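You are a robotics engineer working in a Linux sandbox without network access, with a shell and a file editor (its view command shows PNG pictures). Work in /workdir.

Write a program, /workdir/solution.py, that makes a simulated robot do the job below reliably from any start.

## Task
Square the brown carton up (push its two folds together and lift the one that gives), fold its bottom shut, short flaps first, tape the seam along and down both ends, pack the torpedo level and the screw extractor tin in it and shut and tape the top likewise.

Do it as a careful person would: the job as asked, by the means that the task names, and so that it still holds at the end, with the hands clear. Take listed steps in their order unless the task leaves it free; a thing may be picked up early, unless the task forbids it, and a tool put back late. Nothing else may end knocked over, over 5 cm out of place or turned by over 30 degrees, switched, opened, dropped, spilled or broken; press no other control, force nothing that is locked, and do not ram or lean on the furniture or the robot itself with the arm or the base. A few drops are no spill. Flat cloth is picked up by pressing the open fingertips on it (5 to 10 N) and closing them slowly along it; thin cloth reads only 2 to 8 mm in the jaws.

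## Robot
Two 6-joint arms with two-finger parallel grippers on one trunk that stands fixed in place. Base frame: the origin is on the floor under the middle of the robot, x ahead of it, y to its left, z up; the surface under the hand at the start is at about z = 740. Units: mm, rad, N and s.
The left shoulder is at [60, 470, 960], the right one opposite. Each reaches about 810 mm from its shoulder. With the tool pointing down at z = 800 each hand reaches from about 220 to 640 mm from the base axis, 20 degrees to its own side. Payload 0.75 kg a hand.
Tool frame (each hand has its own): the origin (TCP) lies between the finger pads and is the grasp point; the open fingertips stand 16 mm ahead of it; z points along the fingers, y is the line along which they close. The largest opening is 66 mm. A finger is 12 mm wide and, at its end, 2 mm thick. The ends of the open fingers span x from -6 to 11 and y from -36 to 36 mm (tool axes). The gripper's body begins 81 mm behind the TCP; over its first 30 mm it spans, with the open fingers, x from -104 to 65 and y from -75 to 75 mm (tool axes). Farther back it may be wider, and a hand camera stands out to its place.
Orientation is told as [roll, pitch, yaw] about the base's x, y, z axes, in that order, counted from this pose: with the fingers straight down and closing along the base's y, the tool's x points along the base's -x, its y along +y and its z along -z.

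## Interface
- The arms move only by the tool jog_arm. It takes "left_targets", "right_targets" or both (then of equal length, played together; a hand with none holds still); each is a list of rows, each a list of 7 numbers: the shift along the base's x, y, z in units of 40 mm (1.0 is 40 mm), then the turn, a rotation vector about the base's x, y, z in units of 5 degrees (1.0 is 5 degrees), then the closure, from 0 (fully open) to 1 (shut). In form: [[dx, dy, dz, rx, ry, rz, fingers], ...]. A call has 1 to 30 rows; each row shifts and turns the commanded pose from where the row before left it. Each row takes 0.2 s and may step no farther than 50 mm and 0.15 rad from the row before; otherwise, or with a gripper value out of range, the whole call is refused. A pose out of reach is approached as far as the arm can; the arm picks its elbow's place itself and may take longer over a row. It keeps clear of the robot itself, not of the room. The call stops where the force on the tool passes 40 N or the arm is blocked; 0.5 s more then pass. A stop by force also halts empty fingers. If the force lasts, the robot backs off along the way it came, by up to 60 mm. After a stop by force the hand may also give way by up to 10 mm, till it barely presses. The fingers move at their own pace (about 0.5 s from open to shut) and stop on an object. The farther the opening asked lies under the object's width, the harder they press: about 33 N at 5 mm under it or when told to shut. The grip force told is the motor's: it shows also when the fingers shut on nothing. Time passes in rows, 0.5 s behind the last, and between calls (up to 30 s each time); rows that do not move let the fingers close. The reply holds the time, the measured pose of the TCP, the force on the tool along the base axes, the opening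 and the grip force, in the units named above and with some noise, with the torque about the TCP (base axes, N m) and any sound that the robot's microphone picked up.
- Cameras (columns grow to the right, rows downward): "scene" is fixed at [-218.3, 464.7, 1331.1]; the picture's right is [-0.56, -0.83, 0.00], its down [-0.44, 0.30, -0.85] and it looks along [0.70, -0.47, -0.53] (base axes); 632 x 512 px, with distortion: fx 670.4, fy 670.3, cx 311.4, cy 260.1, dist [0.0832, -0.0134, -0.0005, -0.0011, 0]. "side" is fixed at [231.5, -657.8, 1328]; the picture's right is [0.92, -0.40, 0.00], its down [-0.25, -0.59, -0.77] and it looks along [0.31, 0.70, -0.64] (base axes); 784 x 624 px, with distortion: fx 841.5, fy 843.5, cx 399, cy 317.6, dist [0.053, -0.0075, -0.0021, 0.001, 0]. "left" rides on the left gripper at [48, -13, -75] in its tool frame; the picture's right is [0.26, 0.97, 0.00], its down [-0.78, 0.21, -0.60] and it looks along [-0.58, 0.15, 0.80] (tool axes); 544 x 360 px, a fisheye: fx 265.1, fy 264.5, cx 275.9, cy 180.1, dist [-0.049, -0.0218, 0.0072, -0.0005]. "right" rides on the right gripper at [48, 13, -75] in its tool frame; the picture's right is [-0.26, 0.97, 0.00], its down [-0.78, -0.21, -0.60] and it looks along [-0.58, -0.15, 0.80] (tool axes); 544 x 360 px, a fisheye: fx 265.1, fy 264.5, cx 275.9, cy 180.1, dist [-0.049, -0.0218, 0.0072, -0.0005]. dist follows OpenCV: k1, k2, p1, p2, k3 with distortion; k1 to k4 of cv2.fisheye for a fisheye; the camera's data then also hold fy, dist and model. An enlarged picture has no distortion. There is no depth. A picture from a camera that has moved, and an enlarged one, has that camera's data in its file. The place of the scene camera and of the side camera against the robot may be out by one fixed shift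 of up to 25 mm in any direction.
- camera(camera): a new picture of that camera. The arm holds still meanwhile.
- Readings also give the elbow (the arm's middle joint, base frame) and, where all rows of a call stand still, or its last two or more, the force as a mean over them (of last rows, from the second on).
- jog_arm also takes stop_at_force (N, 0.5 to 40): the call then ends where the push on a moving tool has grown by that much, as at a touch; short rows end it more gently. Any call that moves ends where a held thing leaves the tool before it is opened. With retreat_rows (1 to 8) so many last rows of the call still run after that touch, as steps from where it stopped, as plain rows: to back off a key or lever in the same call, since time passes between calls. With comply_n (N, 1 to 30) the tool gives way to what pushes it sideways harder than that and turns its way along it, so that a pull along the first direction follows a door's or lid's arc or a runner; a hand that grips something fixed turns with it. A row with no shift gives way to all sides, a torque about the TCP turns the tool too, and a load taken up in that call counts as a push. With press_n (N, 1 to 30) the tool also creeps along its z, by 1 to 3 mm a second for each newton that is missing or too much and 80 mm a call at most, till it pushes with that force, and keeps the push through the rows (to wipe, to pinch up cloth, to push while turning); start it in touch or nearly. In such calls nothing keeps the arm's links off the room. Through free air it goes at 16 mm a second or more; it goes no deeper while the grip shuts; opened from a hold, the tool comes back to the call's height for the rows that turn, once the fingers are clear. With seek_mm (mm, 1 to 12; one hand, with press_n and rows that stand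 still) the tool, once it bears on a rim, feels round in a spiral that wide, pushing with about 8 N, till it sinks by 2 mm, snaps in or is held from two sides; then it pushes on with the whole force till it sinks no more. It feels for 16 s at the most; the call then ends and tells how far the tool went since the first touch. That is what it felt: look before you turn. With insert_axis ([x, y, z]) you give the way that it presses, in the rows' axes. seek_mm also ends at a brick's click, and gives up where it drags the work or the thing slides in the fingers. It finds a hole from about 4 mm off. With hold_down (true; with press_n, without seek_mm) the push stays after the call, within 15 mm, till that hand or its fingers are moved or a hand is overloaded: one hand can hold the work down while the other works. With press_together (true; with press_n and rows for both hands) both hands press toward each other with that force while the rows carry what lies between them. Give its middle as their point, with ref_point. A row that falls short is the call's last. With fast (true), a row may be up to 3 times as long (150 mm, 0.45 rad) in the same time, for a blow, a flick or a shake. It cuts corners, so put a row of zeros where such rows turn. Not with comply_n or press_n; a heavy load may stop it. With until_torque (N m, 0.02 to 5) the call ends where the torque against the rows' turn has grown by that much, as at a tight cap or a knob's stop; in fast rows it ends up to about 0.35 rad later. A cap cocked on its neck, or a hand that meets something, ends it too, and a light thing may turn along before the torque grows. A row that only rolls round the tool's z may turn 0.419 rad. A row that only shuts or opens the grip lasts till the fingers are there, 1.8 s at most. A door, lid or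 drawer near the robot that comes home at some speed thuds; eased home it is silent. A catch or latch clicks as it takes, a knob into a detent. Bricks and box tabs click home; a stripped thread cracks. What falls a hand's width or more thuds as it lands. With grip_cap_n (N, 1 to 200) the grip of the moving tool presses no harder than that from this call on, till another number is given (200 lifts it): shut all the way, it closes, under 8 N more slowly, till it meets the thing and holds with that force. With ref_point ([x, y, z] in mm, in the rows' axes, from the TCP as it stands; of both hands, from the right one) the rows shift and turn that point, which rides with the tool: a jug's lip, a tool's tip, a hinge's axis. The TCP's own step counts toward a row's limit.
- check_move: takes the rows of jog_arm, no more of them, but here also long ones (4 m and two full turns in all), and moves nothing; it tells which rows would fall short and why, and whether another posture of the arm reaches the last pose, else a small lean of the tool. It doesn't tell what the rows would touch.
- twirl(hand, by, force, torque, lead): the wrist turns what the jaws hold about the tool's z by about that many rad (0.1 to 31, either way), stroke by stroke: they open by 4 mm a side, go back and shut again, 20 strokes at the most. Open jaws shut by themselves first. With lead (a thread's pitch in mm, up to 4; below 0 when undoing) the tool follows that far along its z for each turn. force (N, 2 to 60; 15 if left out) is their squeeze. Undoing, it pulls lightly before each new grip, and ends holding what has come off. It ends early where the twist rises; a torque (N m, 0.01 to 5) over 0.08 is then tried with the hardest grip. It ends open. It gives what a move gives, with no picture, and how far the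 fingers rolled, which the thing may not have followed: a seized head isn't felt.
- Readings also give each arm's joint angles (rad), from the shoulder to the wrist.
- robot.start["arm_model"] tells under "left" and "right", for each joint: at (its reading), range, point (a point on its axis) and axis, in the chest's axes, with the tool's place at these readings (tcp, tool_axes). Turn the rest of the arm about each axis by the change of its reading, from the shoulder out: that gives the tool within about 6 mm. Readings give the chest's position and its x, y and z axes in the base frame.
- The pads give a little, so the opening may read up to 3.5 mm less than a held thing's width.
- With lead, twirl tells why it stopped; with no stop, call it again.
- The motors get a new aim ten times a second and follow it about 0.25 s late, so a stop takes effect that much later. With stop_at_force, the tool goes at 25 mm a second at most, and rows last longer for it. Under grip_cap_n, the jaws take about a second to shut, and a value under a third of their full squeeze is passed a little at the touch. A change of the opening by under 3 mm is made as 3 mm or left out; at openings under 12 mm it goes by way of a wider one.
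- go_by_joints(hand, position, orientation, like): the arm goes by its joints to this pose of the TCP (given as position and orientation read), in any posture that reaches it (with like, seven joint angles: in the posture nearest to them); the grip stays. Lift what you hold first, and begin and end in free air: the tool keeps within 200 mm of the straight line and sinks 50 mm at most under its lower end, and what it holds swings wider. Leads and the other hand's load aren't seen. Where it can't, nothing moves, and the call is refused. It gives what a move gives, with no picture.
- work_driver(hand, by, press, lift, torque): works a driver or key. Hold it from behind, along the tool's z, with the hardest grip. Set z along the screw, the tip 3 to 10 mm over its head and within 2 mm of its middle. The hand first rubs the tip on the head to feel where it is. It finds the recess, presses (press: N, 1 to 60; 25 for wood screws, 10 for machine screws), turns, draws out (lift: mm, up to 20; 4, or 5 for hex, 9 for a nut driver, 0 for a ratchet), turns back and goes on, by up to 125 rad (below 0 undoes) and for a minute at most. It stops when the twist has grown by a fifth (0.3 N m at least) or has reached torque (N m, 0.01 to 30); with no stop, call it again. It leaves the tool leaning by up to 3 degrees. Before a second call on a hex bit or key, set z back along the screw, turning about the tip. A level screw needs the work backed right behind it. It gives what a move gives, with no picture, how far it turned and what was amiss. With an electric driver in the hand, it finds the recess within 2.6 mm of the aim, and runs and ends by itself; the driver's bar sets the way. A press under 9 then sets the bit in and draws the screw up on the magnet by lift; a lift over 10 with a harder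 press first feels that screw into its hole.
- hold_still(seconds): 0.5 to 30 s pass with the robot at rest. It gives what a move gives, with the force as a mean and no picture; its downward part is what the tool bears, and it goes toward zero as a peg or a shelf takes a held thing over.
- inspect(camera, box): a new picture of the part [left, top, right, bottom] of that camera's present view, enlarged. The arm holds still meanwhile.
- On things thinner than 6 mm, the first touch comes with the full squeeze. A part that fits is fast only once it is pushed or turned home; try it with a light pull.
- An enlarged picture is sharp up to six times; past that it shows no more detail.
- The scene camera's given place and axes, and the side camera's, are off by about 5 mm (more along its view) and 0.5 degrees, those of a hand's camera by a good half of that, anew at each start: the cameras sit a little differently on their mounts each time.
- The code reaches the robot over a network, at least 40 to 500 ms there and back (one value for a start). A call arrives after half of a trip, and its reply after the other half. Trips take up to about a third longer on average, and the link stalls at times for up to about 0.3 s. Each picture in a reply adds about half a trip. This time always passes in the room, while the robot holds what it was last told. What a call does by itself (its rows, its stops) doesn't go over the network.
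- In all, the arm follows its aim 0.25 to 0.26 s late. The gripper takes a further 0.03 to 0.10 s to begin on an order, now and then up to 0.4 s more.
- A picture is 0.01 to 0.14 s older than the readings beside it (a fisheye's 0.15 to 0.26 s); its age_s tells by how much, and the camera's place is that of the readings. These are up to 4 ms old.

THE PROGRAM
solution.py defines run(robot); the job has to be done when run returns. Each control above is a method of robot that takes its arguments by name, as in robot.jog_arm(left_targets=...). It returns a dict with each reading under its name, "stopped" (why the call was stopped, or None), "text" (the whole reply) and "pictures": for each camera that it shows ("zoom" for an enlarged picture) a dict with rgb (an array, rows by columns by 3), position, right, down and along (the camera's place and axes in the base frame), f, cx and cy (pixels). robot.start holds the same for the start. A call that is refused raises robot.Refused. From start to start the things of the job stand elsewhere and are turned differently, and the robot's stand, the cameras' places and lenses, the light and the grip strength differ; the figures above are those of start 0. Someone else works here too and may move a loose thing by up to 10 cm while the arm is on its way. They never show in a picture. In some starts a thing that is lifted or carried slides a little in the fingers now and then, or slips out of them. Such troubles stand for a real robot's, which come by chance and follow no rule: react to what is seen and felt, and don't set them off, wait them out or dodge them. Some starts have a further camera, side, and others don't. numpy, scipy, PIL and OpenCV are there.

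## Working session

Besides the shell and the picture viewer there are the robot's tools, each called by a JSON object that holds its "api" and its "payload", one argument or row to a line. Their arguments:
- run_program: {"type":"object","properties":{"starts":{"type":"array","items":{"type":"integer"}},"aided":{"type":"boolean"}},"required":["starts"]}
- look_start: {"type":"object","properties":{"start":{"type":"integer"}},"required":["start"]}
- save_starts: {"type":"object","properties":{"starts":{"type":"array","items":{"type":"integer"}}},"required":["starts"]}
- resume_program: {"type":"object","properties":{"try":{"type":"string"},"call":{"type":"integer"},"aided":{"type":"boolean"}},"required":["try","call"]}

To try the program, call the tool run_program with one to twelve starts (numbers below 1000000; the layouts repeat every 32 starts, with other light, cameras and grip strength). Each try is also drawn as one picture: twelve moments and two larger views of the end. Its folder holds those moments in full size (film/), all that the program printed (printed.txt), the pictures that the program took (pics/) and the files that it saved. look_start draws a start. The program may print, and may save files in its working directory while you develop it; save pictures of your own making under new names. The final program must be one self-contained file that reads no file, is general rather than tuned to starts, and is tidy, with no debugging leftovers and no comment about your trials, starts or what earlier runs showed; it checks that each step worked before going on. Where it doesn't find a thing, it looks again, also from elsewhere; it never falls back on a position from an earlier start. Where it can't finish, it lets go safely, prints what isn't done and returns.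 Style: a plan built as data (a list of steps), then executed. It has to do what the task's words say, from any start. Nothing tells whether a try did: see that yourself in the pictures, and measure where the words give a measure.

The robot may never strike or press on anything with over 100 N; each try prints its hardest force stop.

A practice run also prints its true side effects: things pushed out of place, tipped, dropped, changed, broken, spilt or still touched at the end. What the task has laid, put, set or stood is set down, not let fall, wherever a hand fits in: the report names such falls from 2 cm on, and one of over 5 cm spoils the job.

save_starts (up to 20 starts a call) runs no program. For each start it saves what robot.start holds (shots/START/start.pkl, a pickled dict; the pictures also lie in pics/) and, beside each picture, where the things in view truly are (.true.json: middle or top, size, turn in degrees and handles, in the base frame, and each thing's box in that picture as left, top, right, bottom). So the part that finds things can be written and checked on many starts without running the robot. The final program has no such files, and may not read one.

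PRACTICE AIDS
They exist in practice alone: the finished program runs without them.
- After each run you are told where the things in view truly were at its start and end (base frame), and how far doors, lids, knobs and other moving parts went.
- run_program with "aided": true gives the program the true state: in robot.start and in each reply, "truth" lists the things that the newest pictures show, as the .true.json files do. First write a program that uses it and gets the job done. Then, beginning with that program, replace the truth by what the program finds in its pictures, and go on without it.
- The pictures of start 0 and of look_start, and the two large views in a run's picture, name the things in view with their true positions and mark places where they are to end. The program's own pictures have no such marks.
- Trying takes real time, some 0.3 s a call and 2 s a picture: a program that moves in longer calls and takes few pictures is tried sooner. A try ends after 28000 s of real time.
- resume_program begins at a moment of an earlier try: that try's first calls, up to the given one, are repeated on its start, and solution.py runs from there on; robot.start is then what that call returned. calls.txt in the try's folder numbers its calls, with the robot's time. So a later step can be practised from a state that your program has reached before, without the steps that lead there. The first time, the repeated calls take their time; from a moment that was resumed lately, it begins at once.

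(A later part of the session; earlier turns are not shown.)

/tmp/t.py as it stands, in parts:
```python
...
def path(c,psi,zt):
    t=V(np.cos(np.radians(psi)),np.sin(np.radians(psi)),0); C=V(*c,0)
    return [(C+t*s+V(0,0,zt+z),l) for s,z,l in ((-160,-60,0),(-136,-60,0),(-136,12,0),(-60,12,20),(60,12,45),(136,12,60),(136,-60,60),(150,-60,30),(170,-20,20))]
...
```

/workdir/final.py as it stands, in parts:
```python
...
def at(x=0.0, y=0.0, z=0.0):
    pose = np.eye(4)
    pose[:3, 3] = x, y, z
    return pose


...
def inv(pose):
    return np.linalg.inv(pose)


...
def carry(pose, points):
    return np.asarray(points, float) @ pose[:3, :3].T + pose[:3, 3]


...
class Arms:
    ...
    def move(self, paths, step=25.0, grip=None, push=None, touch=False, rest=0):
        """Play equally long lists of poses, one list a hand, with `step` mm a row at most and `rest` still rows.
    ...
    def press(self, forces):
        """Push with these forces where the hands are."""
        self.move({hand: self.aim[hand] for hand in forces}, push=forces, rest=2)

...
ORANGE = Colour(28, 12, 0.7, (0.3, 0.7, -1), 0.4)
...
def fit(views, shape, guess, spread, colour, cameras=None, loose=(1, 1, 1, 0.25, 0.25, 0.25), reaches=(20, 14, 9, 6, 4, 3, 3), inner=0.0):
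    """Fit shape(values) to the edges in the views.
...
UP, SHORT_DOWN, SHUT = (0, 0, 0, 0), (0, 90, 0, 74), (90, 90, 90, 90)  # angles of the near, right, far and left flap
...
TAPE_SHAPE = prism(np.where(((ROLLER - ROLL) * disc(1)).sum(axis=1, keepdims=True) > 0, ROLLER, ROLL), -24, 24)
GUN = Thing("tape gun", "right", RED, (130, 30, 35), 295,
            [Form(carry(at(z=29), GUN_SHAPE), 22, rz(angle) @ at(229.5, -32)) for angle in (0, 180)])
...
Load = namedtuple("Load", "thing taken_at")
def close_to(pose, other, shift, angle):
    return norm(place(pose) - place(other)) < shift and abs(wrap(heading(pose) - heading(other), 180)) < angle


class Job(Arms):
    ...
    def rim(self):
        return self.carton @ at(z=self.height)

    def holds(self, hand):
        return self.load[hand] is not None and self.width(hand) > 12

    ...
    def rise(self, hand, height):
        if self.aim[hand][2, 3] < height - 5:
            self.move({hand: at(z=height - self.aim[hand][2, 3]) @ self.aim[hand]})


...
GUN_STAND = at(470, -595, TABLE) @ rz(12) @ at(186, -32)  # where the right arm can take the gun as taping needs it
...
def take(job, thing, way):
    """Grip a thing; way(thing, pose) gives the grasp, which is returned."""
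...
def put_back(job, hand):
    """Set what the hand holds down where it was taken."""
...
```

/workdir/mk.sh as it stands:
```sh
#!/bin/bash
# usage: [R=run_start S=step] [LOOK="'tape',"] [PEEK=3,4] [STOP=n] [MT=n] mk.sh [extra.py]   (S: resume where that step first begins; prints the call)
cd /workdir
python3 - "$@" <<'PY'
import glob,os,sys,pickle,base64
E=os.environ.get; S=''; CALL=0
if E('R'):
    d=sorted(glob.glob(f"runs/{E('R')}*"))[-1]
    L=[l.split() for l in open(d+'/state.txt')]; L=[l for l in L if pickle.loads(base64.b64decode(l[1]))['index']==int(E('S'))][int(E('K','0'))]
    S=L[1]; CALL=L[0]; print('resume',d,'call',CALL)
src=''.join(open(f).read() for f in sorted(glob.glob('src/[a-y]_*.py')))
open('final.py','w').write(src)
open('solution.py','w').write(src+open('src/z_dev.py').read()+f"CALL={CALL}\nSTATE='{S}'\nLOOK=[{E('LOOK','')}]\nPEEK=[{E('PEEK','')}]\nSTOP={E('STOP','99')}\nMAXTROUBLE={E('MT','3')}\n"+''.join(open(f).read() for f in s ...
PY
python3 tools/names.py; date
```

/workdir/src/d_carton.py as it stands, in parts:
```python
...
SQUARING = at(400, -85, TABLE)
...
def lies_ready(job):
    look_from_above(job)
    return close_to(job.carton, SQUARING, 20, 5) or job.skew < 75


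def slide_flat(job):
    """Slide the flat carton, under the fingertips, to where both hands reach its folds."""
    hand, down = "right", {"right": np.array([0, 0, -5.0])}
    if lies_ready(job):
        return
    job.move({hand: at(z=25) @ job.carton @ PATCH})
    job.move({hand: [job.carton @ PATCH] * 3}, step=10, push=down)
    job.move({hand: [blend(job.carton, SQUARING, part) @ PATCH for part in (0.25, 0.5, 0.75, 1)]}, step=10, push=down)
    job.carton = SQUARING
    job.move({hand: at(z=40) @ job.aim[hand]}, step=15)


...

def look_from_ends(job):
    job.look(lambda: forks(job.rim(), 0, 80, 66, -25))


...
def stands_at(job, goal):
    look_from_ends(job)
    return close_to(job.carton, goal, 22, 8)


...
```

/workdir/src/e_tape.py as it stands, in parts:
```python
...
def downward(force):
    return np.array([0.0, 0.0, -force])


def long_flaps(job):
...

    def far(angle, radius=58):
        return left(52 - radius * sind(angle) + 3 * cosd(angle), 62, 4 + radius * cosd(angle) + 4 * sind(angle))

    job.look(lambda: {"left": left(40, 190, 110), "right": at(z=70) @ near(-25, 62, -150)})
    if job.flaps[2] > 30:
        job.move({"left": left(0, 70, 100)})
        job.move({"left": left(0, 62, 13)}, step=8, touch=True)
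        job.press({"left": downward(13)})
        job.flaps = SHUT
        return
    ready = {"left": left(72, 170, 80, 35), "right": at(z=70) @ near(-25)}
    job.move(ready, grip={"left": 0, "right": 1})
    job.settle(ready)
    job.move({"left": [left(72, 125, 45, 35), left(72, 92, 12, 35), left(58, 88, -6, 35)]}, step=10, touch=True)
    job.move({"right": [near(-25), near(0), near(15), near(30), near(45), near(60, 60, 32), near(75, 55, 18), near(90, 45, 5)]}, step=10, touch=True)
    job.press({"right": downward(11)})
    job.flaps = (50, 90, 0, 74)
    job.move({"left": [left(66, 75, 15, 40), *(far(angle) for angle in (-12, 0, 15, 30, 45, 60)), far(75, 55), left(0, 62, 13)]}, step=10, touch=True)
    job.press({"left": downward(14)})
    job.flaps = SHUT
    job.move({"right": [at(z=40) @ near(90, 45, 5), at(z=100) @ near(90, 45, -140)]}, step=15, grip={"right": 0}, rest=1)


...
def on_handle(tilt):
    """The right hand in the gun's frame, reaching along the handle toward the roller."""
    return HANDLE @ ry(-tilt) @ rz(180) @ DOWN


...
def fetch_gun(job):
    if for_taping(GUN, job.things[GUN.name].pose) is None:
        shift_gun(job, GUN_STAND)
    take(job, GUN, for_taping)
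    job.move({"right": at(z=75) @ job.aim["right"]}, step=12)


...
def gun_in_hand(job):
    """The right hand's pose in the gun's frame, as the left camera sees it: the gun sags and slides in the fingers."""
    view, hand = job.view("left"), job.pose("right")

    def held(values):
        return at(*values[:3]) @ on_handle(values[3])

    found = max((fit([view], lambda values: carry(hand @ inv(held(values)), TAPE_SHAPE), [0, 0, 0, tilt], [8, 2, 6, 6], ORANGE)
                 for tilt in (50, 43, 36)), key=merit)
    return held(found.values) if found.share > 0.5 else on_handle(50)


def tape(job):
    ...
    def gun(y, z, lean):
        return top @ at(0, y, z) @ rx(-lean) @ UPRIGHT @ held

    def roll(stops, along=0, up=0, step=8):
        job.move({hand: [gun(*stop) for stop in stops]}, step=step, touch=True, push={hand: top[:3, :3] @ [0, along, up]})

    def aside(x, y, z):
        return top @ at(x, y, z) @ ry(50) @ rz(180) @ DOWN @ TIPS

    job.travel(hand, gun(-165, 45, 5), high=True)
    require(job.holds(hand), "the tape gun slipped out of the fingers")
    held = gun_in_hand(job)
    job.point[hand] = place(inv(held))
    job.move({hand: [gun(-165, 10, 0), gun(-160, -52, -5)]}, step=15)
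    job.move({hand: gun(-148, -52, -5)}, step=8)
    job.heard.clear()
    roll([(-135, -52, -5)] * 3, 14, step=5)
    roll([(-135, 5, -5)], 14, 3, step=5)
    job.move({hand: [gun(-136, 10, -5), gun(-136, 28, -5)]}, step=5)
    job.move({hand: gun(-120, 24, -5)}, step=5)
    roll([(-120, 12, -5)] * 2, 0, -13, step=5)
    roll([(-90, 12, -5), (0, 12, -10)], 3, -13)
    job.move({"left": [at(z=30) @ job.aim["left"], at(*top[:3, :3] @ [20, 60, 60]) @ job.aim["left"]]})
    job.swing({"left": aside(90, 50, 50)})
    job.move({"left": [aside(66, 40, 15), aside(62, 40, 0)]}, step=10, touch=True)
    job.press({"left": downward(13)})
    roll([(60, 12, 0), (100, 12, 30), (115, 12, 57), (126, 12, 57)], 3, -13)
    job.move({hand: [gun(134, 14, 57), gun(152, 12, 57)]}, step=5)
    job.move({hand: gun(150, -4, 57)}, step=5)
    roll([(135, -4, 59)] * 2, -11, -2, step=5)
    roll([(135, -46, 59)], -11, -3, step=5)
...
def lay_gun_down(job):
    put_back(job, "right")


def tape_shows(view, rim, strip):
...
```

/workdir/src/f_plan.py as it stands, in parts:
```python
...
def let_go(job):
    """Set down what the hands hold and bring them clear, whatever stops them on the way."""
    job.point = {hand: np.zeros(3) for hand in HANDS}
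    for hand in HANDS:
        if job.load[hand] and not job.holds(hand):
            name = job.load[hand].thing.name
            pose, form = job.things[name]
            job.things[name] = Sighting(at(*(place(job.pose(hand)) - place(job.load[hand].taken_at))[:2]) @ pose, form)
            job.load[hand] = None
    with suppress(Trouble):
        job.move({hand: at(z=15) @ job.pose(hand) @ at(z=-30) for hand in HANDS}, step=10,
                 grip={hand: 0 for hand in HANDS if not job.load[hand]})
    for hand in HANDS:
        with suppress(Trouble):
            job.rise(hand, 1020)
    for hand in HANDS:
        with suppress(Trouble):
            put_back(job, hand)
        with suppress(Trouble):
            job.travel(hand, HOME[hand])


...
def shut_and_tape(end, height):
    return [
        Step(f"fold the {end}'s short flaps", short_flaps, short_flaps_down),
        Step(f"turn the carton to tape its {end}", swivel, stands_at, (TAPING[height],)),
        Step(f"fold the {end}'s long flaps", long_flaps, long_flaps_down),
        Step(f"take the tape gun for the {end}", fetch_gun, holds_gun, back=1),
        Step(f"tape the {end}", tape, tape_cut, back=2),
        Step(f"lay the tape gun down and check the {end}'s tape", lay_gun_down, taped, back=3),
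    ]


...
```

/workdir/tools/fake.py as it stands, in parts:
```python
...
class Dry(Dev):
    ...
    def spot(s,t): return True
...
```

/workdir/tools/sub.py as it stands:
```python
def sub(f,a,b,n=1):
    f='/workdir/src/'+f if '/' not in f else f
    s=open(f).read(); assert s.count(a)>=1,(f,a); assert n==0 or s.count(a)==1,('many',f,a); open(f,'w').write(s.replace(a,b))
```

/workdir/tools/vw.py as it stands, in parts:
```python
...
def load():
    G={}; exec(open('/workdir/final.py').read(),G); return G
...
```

```bash
cd /workdir; cat src/b_sight.py; cat logs.sh tools/ctx.sh tools/tl.sh
```

```text
# ---------------------------------------------------------------- seeing


class View:
    """One picture of a hand's fisheye camera, with the camera's pose (columns: right, down, along, position)."""

    def __init__(self, picture, hand, joints):
        self.hand, self.joints = hand, joints
        self.rgb = np.asarray(picture["rgb"], np.float32)
        self.pose = np.eye(4)
        self.pose[:3] = np.column_stack([picture[key] for key in ("right", "down", "along", "position")])
        self.pose[:3, :3] = Rotation.from_matrix(self.pose[:3, :3]).as_matrix()
        self.mount = inv(links(hand, joints)[2]) @ self.pose
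        self.focal = np.array([picture["f"], picture["fy"]])
        self.centre = np.array([picture["cx"], picture["cy"]])
        self.dist = np.asarray(picture["dist"], float)
        smooth = cv2.GaussianBlur(self.rgb, (0, 0), 2)
        bright = smooth.min(axis=2)
        plain = (bright > 0.6 * np.percentile(bright, 95)) & (np.ptp(smooth, axis=2) < 0.3 * bright) & (smooth.max(axis=2) < 250)
        white = np.median(smooth[plain], axis=0) if plain.sum() > 500 else np.full(3, 170.0)
        self.rgb = self.rgb / white.astype(np.float32)
        smooth = cv2.GaussianBlur(self.rgb, (0, 0), 1)
        black = (smooth.max(axis=2) < 0.2) & (np.ptp(smooth, axis=2) < 0.07)
        black = cv2.morphologyEx(black.astype(np.uint8), cv2.MORPH_OPEN, np.ones((7, 7), np.uint8))
        self.hidden = cv2.dilate(black, np.ones((7, 7), np.uint8)).astype(np.float32)

    def corrected(self, errors):
        """Where the camera truly was, given the errors of the joints' readings and of its mount."""
        return nudged(links(self.hand, self.joints + np.radians(errors[:6]))[2] @ self.mount, errors[6:])

    def pixels(self, points, pose=None):
        pose = self.pose if pose is None else pose
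        local = (np.asarray(points, float) - place(pose)) @ pose[:3, :3]
        radius = np.hypot(local[..., :1], local[..., 1:2]) + 1e-9
        angle = np.minimum(np.arctan2(radius, local[..., 2:]), 1.5)
        return local[..., :2] / radius * angle * np.polyval([*self.dist[::-1], 1], angle ** 2) * self.focal + self.centre

    def rays(self, pixels):
        """Directions, in the camera's axes, in which the camera sees these pixels."""
        flat = (np.asarray(pixels, float) - self.centre) / self.focal
        angle = radius = np.linalg.norm(flat, axis=-1, keepdims=True) + 1e-9
        for _ in range(8):
            angle = radius / np.polyval([*self.dist[::-1], 1], angle ** 2)
        return np.concatenate([flat / radius * np.sin(angle), np.cos(angle)], axis=-1)

    def sample(self, image, pixels, outside=np.nan):
        values = map_coordinates(image, [pixels[..., 1].ravel(), pixels[..., 0].ravel()], order=1, cval=outside)
        return values.reshape(pixels.shape[:-1])

    def tint(self, colour):
        """A mix of the colours that is zero on everything grey."""
        mix = cv2.GaussianBlur(self.rgb @ np.asarray(colour.mix, np.float32), (0, 0), 0.7)
        return colour.most * np.tanh(mix / colour.most)

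    def mask(self, colour):
        """1 where the picture has this colour (a range of hues, least saturation), -1 where not, 0 on the robot."""
        hue, saturation, value = cv2.split(cv2.cvtColor(cv2.GaussianBlur(self.rgb, (0, 0), 0.8), cv2.COLOR_RGB2HSV))
        has = (np.abs(wrap(hue - colour.hue)) < colour.within) & (saturation > colour.saturation) & (value > 0.12)
        return np.where(has, 1.0, self.hidden - 1).astype(np.float32)


Colour = namedtuple("Colour", "hue within saturation mix most")
BROWN = Colour(31, 11, 0.3, (1, 0, -1), 1.0)
YELLOW = Colour(48, 9, 0.55, (-0.6, 1.6, -1), 0.25)
BLUE = Colour(222, 25, 0.35, (-1, 0, 1), 0.2)
RED = Colour(0, 13, 0.5, (1, 0, -1), 0.5)
ORANGE = Colour(28, 12, 0.7, (0.3, 0.7, -1), 0.4)
FINGER_CORNER = np.array([9.7, 0.0, 15.8])
CELL = 4.0  # of the map of the table
MAP = np.stack(np.meshgrid(np.arange(100, 860, CELL), np.arange(-860, 640, CELL), indexing="ij"), axis=-1)


def search(views, colour, size, height, yaws):
    """Where on the table a rectangle of this colour, size and height matches best: x, y, yaw and a score up to 1."""
    points = np.dstack([MAP, np.full(MAP.shape[:2], TABLE + height)])
    votes = np.array([view.sample(view.mask(colour), view.pixels(points), 0.0) for view in views])
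    votes = (votes.sum(axis=0) / np.maximum(np.abs(votes).sum(axis=0), 1)).astype(np.float32)
    span = np.arange(-(norm(size) / 2 + 24) // CELL, (norm(size) / 2 + 24) // CELL + 2) * CELL
    grid, best = np.stack(np.meshgrid(span, span, indexing="ij"), axis=-1), (0.0, 0.0, 0.0, -1.0)
    for yaw in yaws:
        beyond = (np.abs(grid @ rz(yaw)[:2, :2]) - np.array(size) / 2).max(axis=2)
        inside, around = beyond < 0, (beyond > 0) & (beyond < 24)
        scores = cv2.filter2D(votes, -1, (inside / inside.sum() - around / around.sum()) / 2, borderType=cv2.BORDER_CONSTANT)
        if scores.max() > best[3]:
            best = (*MAP[np.unravel_index(scores.argmax(), scores.shape)], yaw, float(scores.max()))
    return best


def mount_error(views):
    """How far a hand's camera sits from its told place, by the corners of the open fingertips in its pictures."""
    view, bright, rays = views[0], np.percentile([view.rgb.max(axis=2) for view in views], 70, axis=0), []
    for side in (-1, 1):
        origin = (view.pixels(FINGER_CORNER + [0, 33 * side, 0], view.mount) - 25).astype(int)
        patch = cv2.getRectSubPix(bright.astype(np.float32), (50, 50), tuple(origin + 24.5))
        patch = cv2.resize(patch, None, fx=6, fy=6, interpolation=cv2.INTER_CUBIC)
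        regions = cv2.connectedComponents((patch < 0.5 * np.percentile(patch, 75) + 0.05).astype(np.uint8))[1]
        finger = np.argwhere(regions == np.bincount(regions[regions > 0], minlength=2).argmax())[:, ::-1] / 6 - 5 / 12 + origin
        rays.append(view.mount[:3, :3] @ view.rays(finger[np.argmax(finger @ [-0.35 * side, -1])]))
    ranges = np.linalg.lstsq(np.column_stack([-rays[0], rays[1]]), [0, 66, 0], rcond=None)[0]
    error = (FINGER_CORNER - place(view.mount) - ranges @ rays / 2) @ view.mount[:3, :3]
    return error if norm(error) < 14 else np.zeros(3)


def pierced(eye, points, faces, short=0.0):
    """Whether the rays from the eye through the points meet a face; `short`: only that far in front of the point."""
    rays = points - eye
    normal = np.cross(faces[:, 2] - faces[:, 0], faces[:, 3] - faces[:, 1])
    depth = np.einsum("fk,fk->f", faces[:, 0] - eye, normal) / (rays @ normal.T + 1e-9)
    fans = np.cross(faces - eye, np.roll(faces, -1, axis=1) - eye)
    inside = (np.einsum("nk,fsk->nfs", rays, fans) <= 0).all(axis=2) & (depth > 0)
    if short:
        inside &= depth < 1 - short / np.linalg.norm(rays, axis=1, keepdims=True)
    return inside.any(axis=1)


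class Outline:
    """Points on the edges that a view shows of a shape (an array of four-cornered faces, turning left from outside)."""

    def __init__(self, view, faces, spacing=8.0):
        eye = place(view.pose)
        normal = np.cross(faces[:, 2] - faces[:, 0], faces[:, 3] - faces[:, 1])
        normal /= np.linalg.norm(normal, axis=1, keepdims=True)
        toward = eye - faces.mean(axis=1)
        front = np.einsum("fk,fk->f", toward, normal) > 0.03 * np.linalg.norm(toward, axis=1)
        sides = np.roll(faces, -1, axis=1) - faces
        counts = np.round(np.linalg.norm(sides, axis=2) / spacing).astype(int) * front[:, None]
        self.face, self.side = np.divmod(np.repeat(np.arange(counts.size), counts.ravel()), 4)
        self.part = np.concatenate([(np.arange(n) + 0.5) / max(n, 1) for n in counts.ravel()])[:, None]
        points, along = self.points(faces), sides[self.face, self.side]
        along /= np.linalg.norm(along, axis=1, keepdims=True)
        outward = np.cross(along, eye - points)
        outward *= np.linalg.norm(eye - points, axis=1, keepdims=True) / np.linalg.norm(outward, axis=1, keepdims=True) / view.focal[0]
        pixels = view.pixels(points)
        run = view.pixels(points + along) - pixels
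        self.across = np.column_stack([-run[:, 1], run[:, 0]]) / (np.linalg.norm(run, axis=1, keepdims=True) + 1e-9)
        self.free = ~(pierced(eye, points + 3 * outward, faces[front]) | pierced(eye, points + 6 * outward, faces[front]))
        keep = ~pierced(eye, points, faces[front], short=2.0) & (view.sample(view.hidden, pixels, 1.0) < 0.5)
        for name in ("face", "side", "part", "across", "free"):
            setattr(self, name, getattr(self, name)[keep])

    def points(self, faces):
        return faces[self.face, self.side] * (1 - self.part) + faces[self.face, (self.side + 1) % 4] * self.part


def find_edges(view, tint, pixels, across, free, reach):
    """For each point, how far along `across` the picture has its edge, and how clear that edge is (0 to 1)."""
    steps = np.arange(-reach - 1.5, reach + 2, 0.5)
    lines = pixels[:, None] + steps[:, None] * across[:, None]
    along = across[:, None, ::-1] * [1.5, -1.5]
    values = sum(view.sample(tint, lines + side * along) for side in (-1, 0, 1)) / 3
    values[view.sample(view.hidden, lines, 1.0) > 0.5] = np.nan
    drop = np.nan_to_num(values[:, :-4] - values[:, 4:])
    drop = np.where(free[:, None], drop, np.abs(drop))
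    steps = steps[2:-2]
    peaks = (drop[:, 1:-1] >= drop[:, :-2]) & (drop[:, 1:-1] >= drop[:, 2:]) & (drop[:, :-2] != 0) & (drop[:, 2:] != 0)
    best = 1 + np.argmax(peaks * drop[:, 1:-1] * np.exp(-(steps[1:-1] / (1.5 * reach)) ** 2), axis=1)
    rows = np.arange(len(best))
    before, top, after = (drop[rows, best + k] for k in (-1, 0, 1))
    offset = steps[best] + np.clip(0.25 * (after - before) / np.maximum(2 * top - before - after, 1e-6), -0.25, 0.25)
    return offset, np.clip((top - 0.02) / 0.05, 0, 1) * peaks[rows, best - 1]


def nudged(pose, change):
    """The pose shifted (mm) and turned (degrees) along its own axes."""
    return pose @ at(*change[:3]) @ turn(np.radians(change[3:]))


# `share` is the part of the outline that agrees with the pictures, `shares` the same by view, `count` its number of points.
Fit = namedtuple("Fit", "values share shares count")


def fit(views, shape, guess, spread, colour, cameras=None, loose=(1, 1, 1, 0.25, 0.25, 0.25), reaches=(20, 14, 9, 6, 4, 3, 3), inner=0.0):
    """Fit shape(values) to the edges in the views.

    `spread` tells how far each value may lie from the guess and `loose` the same for the six numbers of each
    camera's pose. cameras(values) gives these poses if they depend on the values. `inner` is the weight of the
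    edges that lie within the outline."""
    size = len(guess)
    prior = np.concatenate([guess, np.zeros(6 * len(views))])
    stiff = 1 / np.concatenate([spread, np.tile(loose, len(views))]) ** 2
    state, given = prior.copy(), [view.pose for view in views]
    cameras = cameras or (lambda values: given)
    tints = [view.tint(colour) for view in views]
    views = [copy(view) for view in views]
    for reach in reaches:
        faces, poses = shape(state[:size]), cameras(state[:size])
        others = [(shape(state[:size] + nudge), cameras(state[:size] + nudge)) for nudge in 0.01 * np.eye(size)]
        slopes, offsets, weights, frees = [], [], [], []
        for i, view in enumerate(views):
            own = slice(size + 6 * i, size + 6 * i + 6)
            view.pose = nudged(poses[i], state[own])
            outline = Outline(view, faces)
            points = outline.points(faces)
            pixels = view.pixels(points)
            play = inv(poses[i]) @ view.pose
            moved = [view.pixels(outline.points(other), other_poses[i] @ play) for other, other_poses in others]
            moved += [view.pixels(points, nudged(poses[i], state[own] + nudge)) for nudge in 0.01 * np.eye(6)]
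            slope = np.zeros((len(points), len(state)))
            slope[:, np.r_[:size, own]] = np.einsum("pnk,nk->np", np.array(moved) - pixels, outline.across) / 0.01
            offset, clear = find_edges(view, tints[i], pixels, outline.across, outline.free, reach)
            slopes.append(slope), offsets.append(offset), frees.append(outline.free)
            weights.append(clear * np.where(outline.free, 1.0, inner))
        slope, offset, weight, free = (np.concatenate(part) for part in (slopes, offsets, weights, frees))
        change = np.zeros(len(state))
        for scale in (reach, reach / 2, reach / 4, reach / 4):
            trust = weight / (1 + ((offset - slope @ change) / scale) ** 2) ** 2 / 4
            sureness = slope.T @ (slope * trust[:, None]) + np.diag(stiff)
            change = np.linalg.solve(sureness, slope.T @ (trust * offset) + stiff * (prior - state))
        state += change
    agree = np.split((np.abs(offset - slope @ change) < 1.5) & (weight > 0.3) & free, np.cumsum([len(f) for f in frees])[:-1])
    shares = np.array([part.sum() / max(f.sum(), 1) for part, f in zip(agree, frees)])
    count = sum(part.sum() for part in agree)
    return Fit(state[:size], count / max(free.sum(), 1), shares, int(count))


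def merit(found):
    return found.share * np.sqrt(found.count)


# ---------------------------------------------------------------- shapes

CARD = 3.7  # thickness
LENGTH, WIDTH, FLAP = 240.0, 170.0, 87.0
HINGE_LONG, HINGE_SHORT = 50.5, 46.8  # from the middle of the walls
LYING, ON_FLAPS, ON_BOTTOM = 0.0, 183.0, 100.0  # how the carton stands, by the height of its upper short flaps' hinges
FLAT = 88.0  # skew of the flat carton
UP, SHORT_DOWN, SHUT = (0, 0, 0, 0), (0, 90, 0, 74), (90, 90, 90, 90)  # angles of the near, right, far and left flap


def sheet(corner, along, up):
    """The two faces of a piece of card."""
    face = corner + np.array([0 * up, along, along + up, up])
    half = np.cross(along, up) / norm(along) / norm(up) * CARD / 2
    return [face + half, (face - half)[::-1]]


def carton_shape(pose, skew, upper, lower):
    """The carton about its middle, the walls along z."""
    end, side, up = WIDTH * np.array([cosd(skew), -sind(skew), 0]), np.array([0, LENGTH, 0]), np.array([0, 0, 1.0])
    corners = np.array([side, 0 * side, end, end + side]) - (end + side) / 2
    faces = []
    for i in range(4):
        run = corners[(i + 1) % 4] - corners[i]
        along = run / norm(run)
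        out = np.cross(along, up)
        corner, hinge, slot = corners[i] + out * CARD / 2, (HINGE_LONG, HINGE_SHORT)[i % 2], (0.0, 2.5)[i % 2]
        faces += sheet(corner - along * CARD / 2 - up * hinge, run + along * CARD, 2 * hinge * up)
        for sign, angle in ((1, upper[i]), (-1, lower[i])):
            faces += sheet(corner + along * slot + sign * hinge * up, run - 2 * along * slot, FLAP * (sign * up * cosd(angle) - out * sind(angle)))
    return carry(pose, faces)


def placed_carton(height, x, y, yaw, skew, *flaps):
    """The carton on the table: upright about x and y, or lying with the middle of its front wall there."""
    spot = at(x, y, TABLE) @ rz(yaw)
    if height == LYING:
        return carton_shape(spot @ at(0, -WIDTH / 2 * sind(skew), CARD + WIDTH / 2 * cosd(skew)) @ ry(-90), skew, UP, UP)
    return carton_shape(spot @ at(z=height - HINGE_SHORT), skew, flaps, SHUT if height == ON_BOTTOM else UP)


def prism(ring, low, high):
    """The faces of an upright prism over a convex ring of an even number of corners."""
    floor, roof = (np.column_stack([ring, np.full(len(ring), z)]) for z in (low, high))
    faces = [[floor[i - 1], floor[i], roof[i], roof[i - 1]] for i in range(len(ring))]
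    for i in range(len(ring) // 2 - 1):
        corners = [i, i + 1, -i - 2, -i - 1]
        faces += [roof[corners], floor[corners[::-1]]]
    return np.array(faces)


def oblong(length, width, cut=0.0):
    corners = np.array([[1, 1], [-1, 1], [-1, -1], [1, -1]]) * [length / 2, width / 2]
    if not cut:
        return corners
    return np.array([corner + cut * (other - corner) / norm(other - corner)
                     for i, corner in enumerate(corners) for other in (corners[i - 1], corners[i - 3])])


def disc(radius):
    return radius * np.column_stack([cosd(np.arange(0, 360, 22.5)), sind(np.arange(0, 360, 22.5))])


# `mark` is the length, width and height of the patch of colour by which a thing is first found.
Thing = namedtuple("Thing", "name hand colour mark length forms")
# One way in which a thing can lie: its shape, its width between the fingers and its frame as seen from the mark.
Form = namedtuple("Form", "shape width origin")
Sighting = namedtuple("Sighting", "pose form")
TRAPEZOID = prism([[79.5, -18.5], [79.5, -5.5], [50, 18.5], [-50, 18.5], [-79.5, -5.5], [-79.5, -18.5]], -11, 11)
LEVEL = Thing("torpedo level", "left", YELLOW, (150, 30, 20), 159,
              [Form(carry(at(z=18.5) @ rx(90), TRAPEZOID), 22, at()), Form(carry(at(z=11), TRAPEZOID), 37, at()),
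               Form(carry(at(z=11), TRAPEZOID), 37, rz(180))])
TIN = Thing("screw extractor tin", "left", BLUE, (110, 56, 20), 110, [Form(prism(oblong(110, 52, 4), 0, 30), 52, at())])
# The gun's frame lies in its roller: x points from the handle to the roller, y to the side with the roll, z along the roller.
ROLLER, ROLL = disc(12), disc(54.5) + [-104, 59.3]
GUN_SHAPE = np.concatenate([prism(oblong(129, 22) + [-229.5, 32], -14, 14), prism(ROLL, -24, 24)])
TAPE_SHAPE = prism(np.where(((ROLLER - ROLL) * disc(1)).sum(axis=1, keepdims=True) > 0, ROLLER, ROLL), -24, 24)
GUN = Thing("tape gun", "right", RED, (130, 30, 35), 295,
            [Form(carry(at(z=29), GUN_SHAPE), 22, rz(angle) @ at(229.5, -32)) for angle in (0, 180)])


def refine(views, thing, rough):
    """A sighting fitted to the views, and that fit."""
    def pose(values):
        return rough.pose @ at(*values[:2]) @ rz(values[2])

    found = fit(views, lambda values: carry(pose(values), rough.form.shape), np.zeros(3), [20, 20, 10], thing.colour)
    return Sighting(pose(found.values), rough.form), found


def find(views, thing):
    """Where and how a thing lies on the table, or None if the views don't show it."""
    x, y, yaw, score = search(views, thing.colour, thing.mark[:2], thing.mark[2], range(-90, 90, 6))
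    best, most = None, 0
    for form in thing.forms if score > 0.25 else ():
        sighting, found = refine(views, thing, Sighting(at(x, y, TABLE) @ rz(yaw) @ form.origin, form))
        worth = found.count * np.sqrt(found.share) * (1.1 if form is thing.forms[0] else 1)
        if found.share > 0.4 and found.count > 15 and worth > most:
            best, most = sighting, worth
    return best


def rummage(views, shape, guess):
    """The guess (x, y, yaw and more) moved to where the most corners of the shape look brown."""
    corners = shape([0, 0, 0, *guess[3:]]).reshape(-1, 3)
    corners += 0.08 * (corners.mean(axis=0) - corners)
    spots = np.array(list(product(np.arange(-135, 136, 15) + guess[0], np.arange(-135, 136, 15) + guess[1], [0])))
    yaws, masks = np.arange(-48, 49, 8) + guess[2], [view.mask(BROWN) for view in views]
    scores = np.array([sum(view.sample(mask, view.pixels(carry(rz(yaw), corners) + spots[:, None]), 0.0).sum(axis=1)
                           for view, mask in zip(views, masks)) for yaw in yaws])
    turned, spot = np.unravel_index(scores.argmax(), scores.shape)
    return [*spots[spot, :2], yaws[turned], *guess[3:]]
#!/bin/bash
# logs of all starts of the last call; G: grep, X: exclude, N: tail, W: width, K: run, Z: start
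cd /workdir; date; K=${K:-$(ls runs | sort -V | tail -1 | cut -d_ -f1)}
for R in runs/${K}_start${Z:-*}; do echo "== $R"; cat $R/printed.txt $(find $R -name log.txt) | grep -vE "${X:-zzzz}" | grep -E "${G:-.}" | cut -c1-${W:-190} | tail -${N:-70}; done
# ctx.sh run_start pattern before [after] [nth]
cd /workdir; grep -E -m${5:-1} -B${3:-8} -A${4:-1} "$2" runs/$1/log.txt | tail -$((${3:-8}+${4:-1}+1)) | sed -E 's/tilt 90 wall [0-9]+//; s/; the commanded.*//' | cut -c1-${W:-200}
cd /workdir; R=$(ls -d runs/* | sort -V | tail -1); grep -E "^m|true|TROU|CRASH|gun" $R/log.txt | sed -E 's/tilt 90 wall.*top [0-9? -]*//; s/^m [a-z_:0-9\/]* ?#[0-9]+ \| //; s/ w2[0-9]//' | awk '/^   true/{sub(/^ +/,""); print "   " $0; next}{printf "%s",$0}' | cut -c1-200 | tail -${N:-40}
```

```bash
cd /workdir; cat > /tmp/e.py <<'EOF'
import sys
sys.path.insert(0,'tools')
from sub import sub
sub('e_tape.py','''    job.press({"left": downward(14)})
    job.flaps = SHUT
    job.move({"right": [at(z=40)''','''    job.press({"left": downward(17)})
    job.flaps = SHUT
    job.move({"right": [at(z=40)''')
sub('e_tape.py','''        job.press({"left": downward(13)})
        job.flaps = SHUT
        return''','''        job.press({"left": downward(17)})
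        job.flaps = SHUT
        return''')
sub('e_tape.py','''    take(job, GUN, for_taping)
''','''    job.load["right"] = Load(GUN, GUN_STAND @ take(job, GUN, for_taping).grip)
''')
sub('e_tape.py','''    found = max((fit([view], lambda values: carry(hand @ inv(held(values)), TAPE_SHAPE), [0, 0, 0, tilt], [8, 2, 6, 6], ORANGE)
                 for tilt in (50, 43, 36)), key=merit)
    return held(found.values) if found.share > 0.5 else on_handle(50)
''','''    fits = [fit([view], lambda values: carry(hand @ inv(held(values)), TAPE_SHAPE), [0, 0, 0, tilt], [5, 2, 6, 6], ORANGE) for tilt in (50, 43, 36)]
    fits = [found for found in fits if found.share > 0.5 and abs(found.values[0]) < 12]
    return held(max(fits, key=merit).values) if fits else on_handle(46)
''')
sub('e_tape.py','''    def aside(x, y, z):
''','''    def end_wall(side, first, last, lean):
        """Roll over an end wall from one height to another; once more and harder if no tape is heard to unwind."""
        for force in (16, 22):
            rips = job.heard["rip"]
            job.move({hand: [gun(side * 150, first, lean)]}, step=6)
            roll([(side * 135, first, lean)] * 3, -side * force, step=5)
            roll([(side * 135, last, lean)], -side * force, 3 * np.sign(last - first), step=5)
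            if job.heard["rip"] > rips:
                return
            job.move({hand: gun(side * 150, last, lean)}, step=6)

    def aside(x, y, z):
''')
sub('e_tape.py','''    job.move({hand: gun(-148, -52, -5)}, step=8)
    job.heard.clear()
    roll([(-135, -52, -5)] * 3, 14, step=5)
    roll([(-135, 5, -5)], 14, 3, step=5)
    job.move({hand: [gun(-136, 10, -5), gun(-136, 28, -5)]}, step=5)
    job.move({hand: gun(-120, 24, -5)}, step=5)
    roll([(-120, 12, -5)] * 2, 0, -13, step=5)
    roll([(-90, 12, -5), (0, 12, -10)], 3, -13)
''','''    job.heard.clear()
    end_wall(-1, -52, -10, -5)
    roll([(-135, 30, -5)], 13, 3, step=5)
    job.move({hand: gun(-104, 26, -5)}, step=5)
    roll([(-104, 12, -5)] * 2, 0, -15, step=5)
    roll([(-90, 12, -5), (0, 12, -10)], 3, -15)
''')
sub('e_tape.py','''    job.press({"left": downward(13)})
    roll([(60, 12, 0), (100, 12, 30), (115, 12, 57), (126, 12, 57)], 3, -13)
    job.move({hand: [gun(134, 14, 57), gun(152, 12, 57)]}, step=5)
    job.move({hand: gun(150, -4, 57)}, step=5)
    roll([(135, -4, 59)] * 2, -11, -2, step=5)
    roll([(135, -46, 59)], -11, -3, step=5)
    roll([(135, -50, 45), (137, -50, 33)], -6)
    job.move({hand: [gun(165, -50, 35), gun(180, 45, 30)]}, step=15)
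''','''    job.press({"left": downward(17)})
    roll([(60, 12, 0), (100, 12, 30), (115, 12, 57), (126, 12, 57)], 3, -15)
    job.move({hand: [gun(134, 14, 57), gun(152, 12, 57)]}, step=5)
    end_wall(1, -4, -46, 58)
    roll([(135, -50, 45), (137, -50, 33)], -8)
    job.move({hand: [gun(165, -50, 35), gun(180, 45, 30), gun(195, 70, 30)]}, step=15)
''')
sub('e_tape.py','''    put_back(job, "right")
''','''    put_back(job, "right")
    job.spot(GUN)
''')
sub('f_plan.py','''            job.rise(hand, 1020)
''','''            job.rise(hand, max(1020, job.aim[hand][2, 3] + 110 * job.holds(hand)))
''')
sub('f_plan.py','holds_gun, back=1','holds_gun, back=2')
sub('f_plan.py','tape_cut, back=2','tape_cut, back=3')
sub('f_plan.py','taped, back=3','taped, back=4')
sub('d_carton.py','''    look_from_ends(job)
    start, end = job.rim(), goal''','''    if stands_at(job, goal):
        return
    start, end = job.rim(), goal''')
sub('d_carton.py','close_to(job.carton, SQUARING, 20, 5)','close_to(job.carton, SQUARING, 20, 9)')
sub('d_carton.py','np.array([0, 0, -5.0])','np.array([0, 0, -7.0])')
EOF
python3 /tmp/e.py; cat tools/sub.py; PEEK=5,7,9,11,14,16,17,19,21,24 MT=4 ./mk.sh; python3 tools/fake.py smoke 2>&1 | tail -5
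```

```text
def sub(f,a,b,n=1):
    f='/workdir/src/'+f if '/' not in f else f
    s=open(f).read(); assert s.count(a)>=1,(f,a); assert n==0 or s.count(a)==1,('many',f,a); open(f,'w').write(s.replace(a,b))
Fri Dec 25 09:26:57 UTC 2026
STEP 21 tape the top t=510/18
STEP 22 lay the tape gun down and check the top's tape t=582/19
CHECK FAILED
STEP 23 put the tape gun back in its place t=628/20
STEP 24 bring the hands clear t=646/21
```

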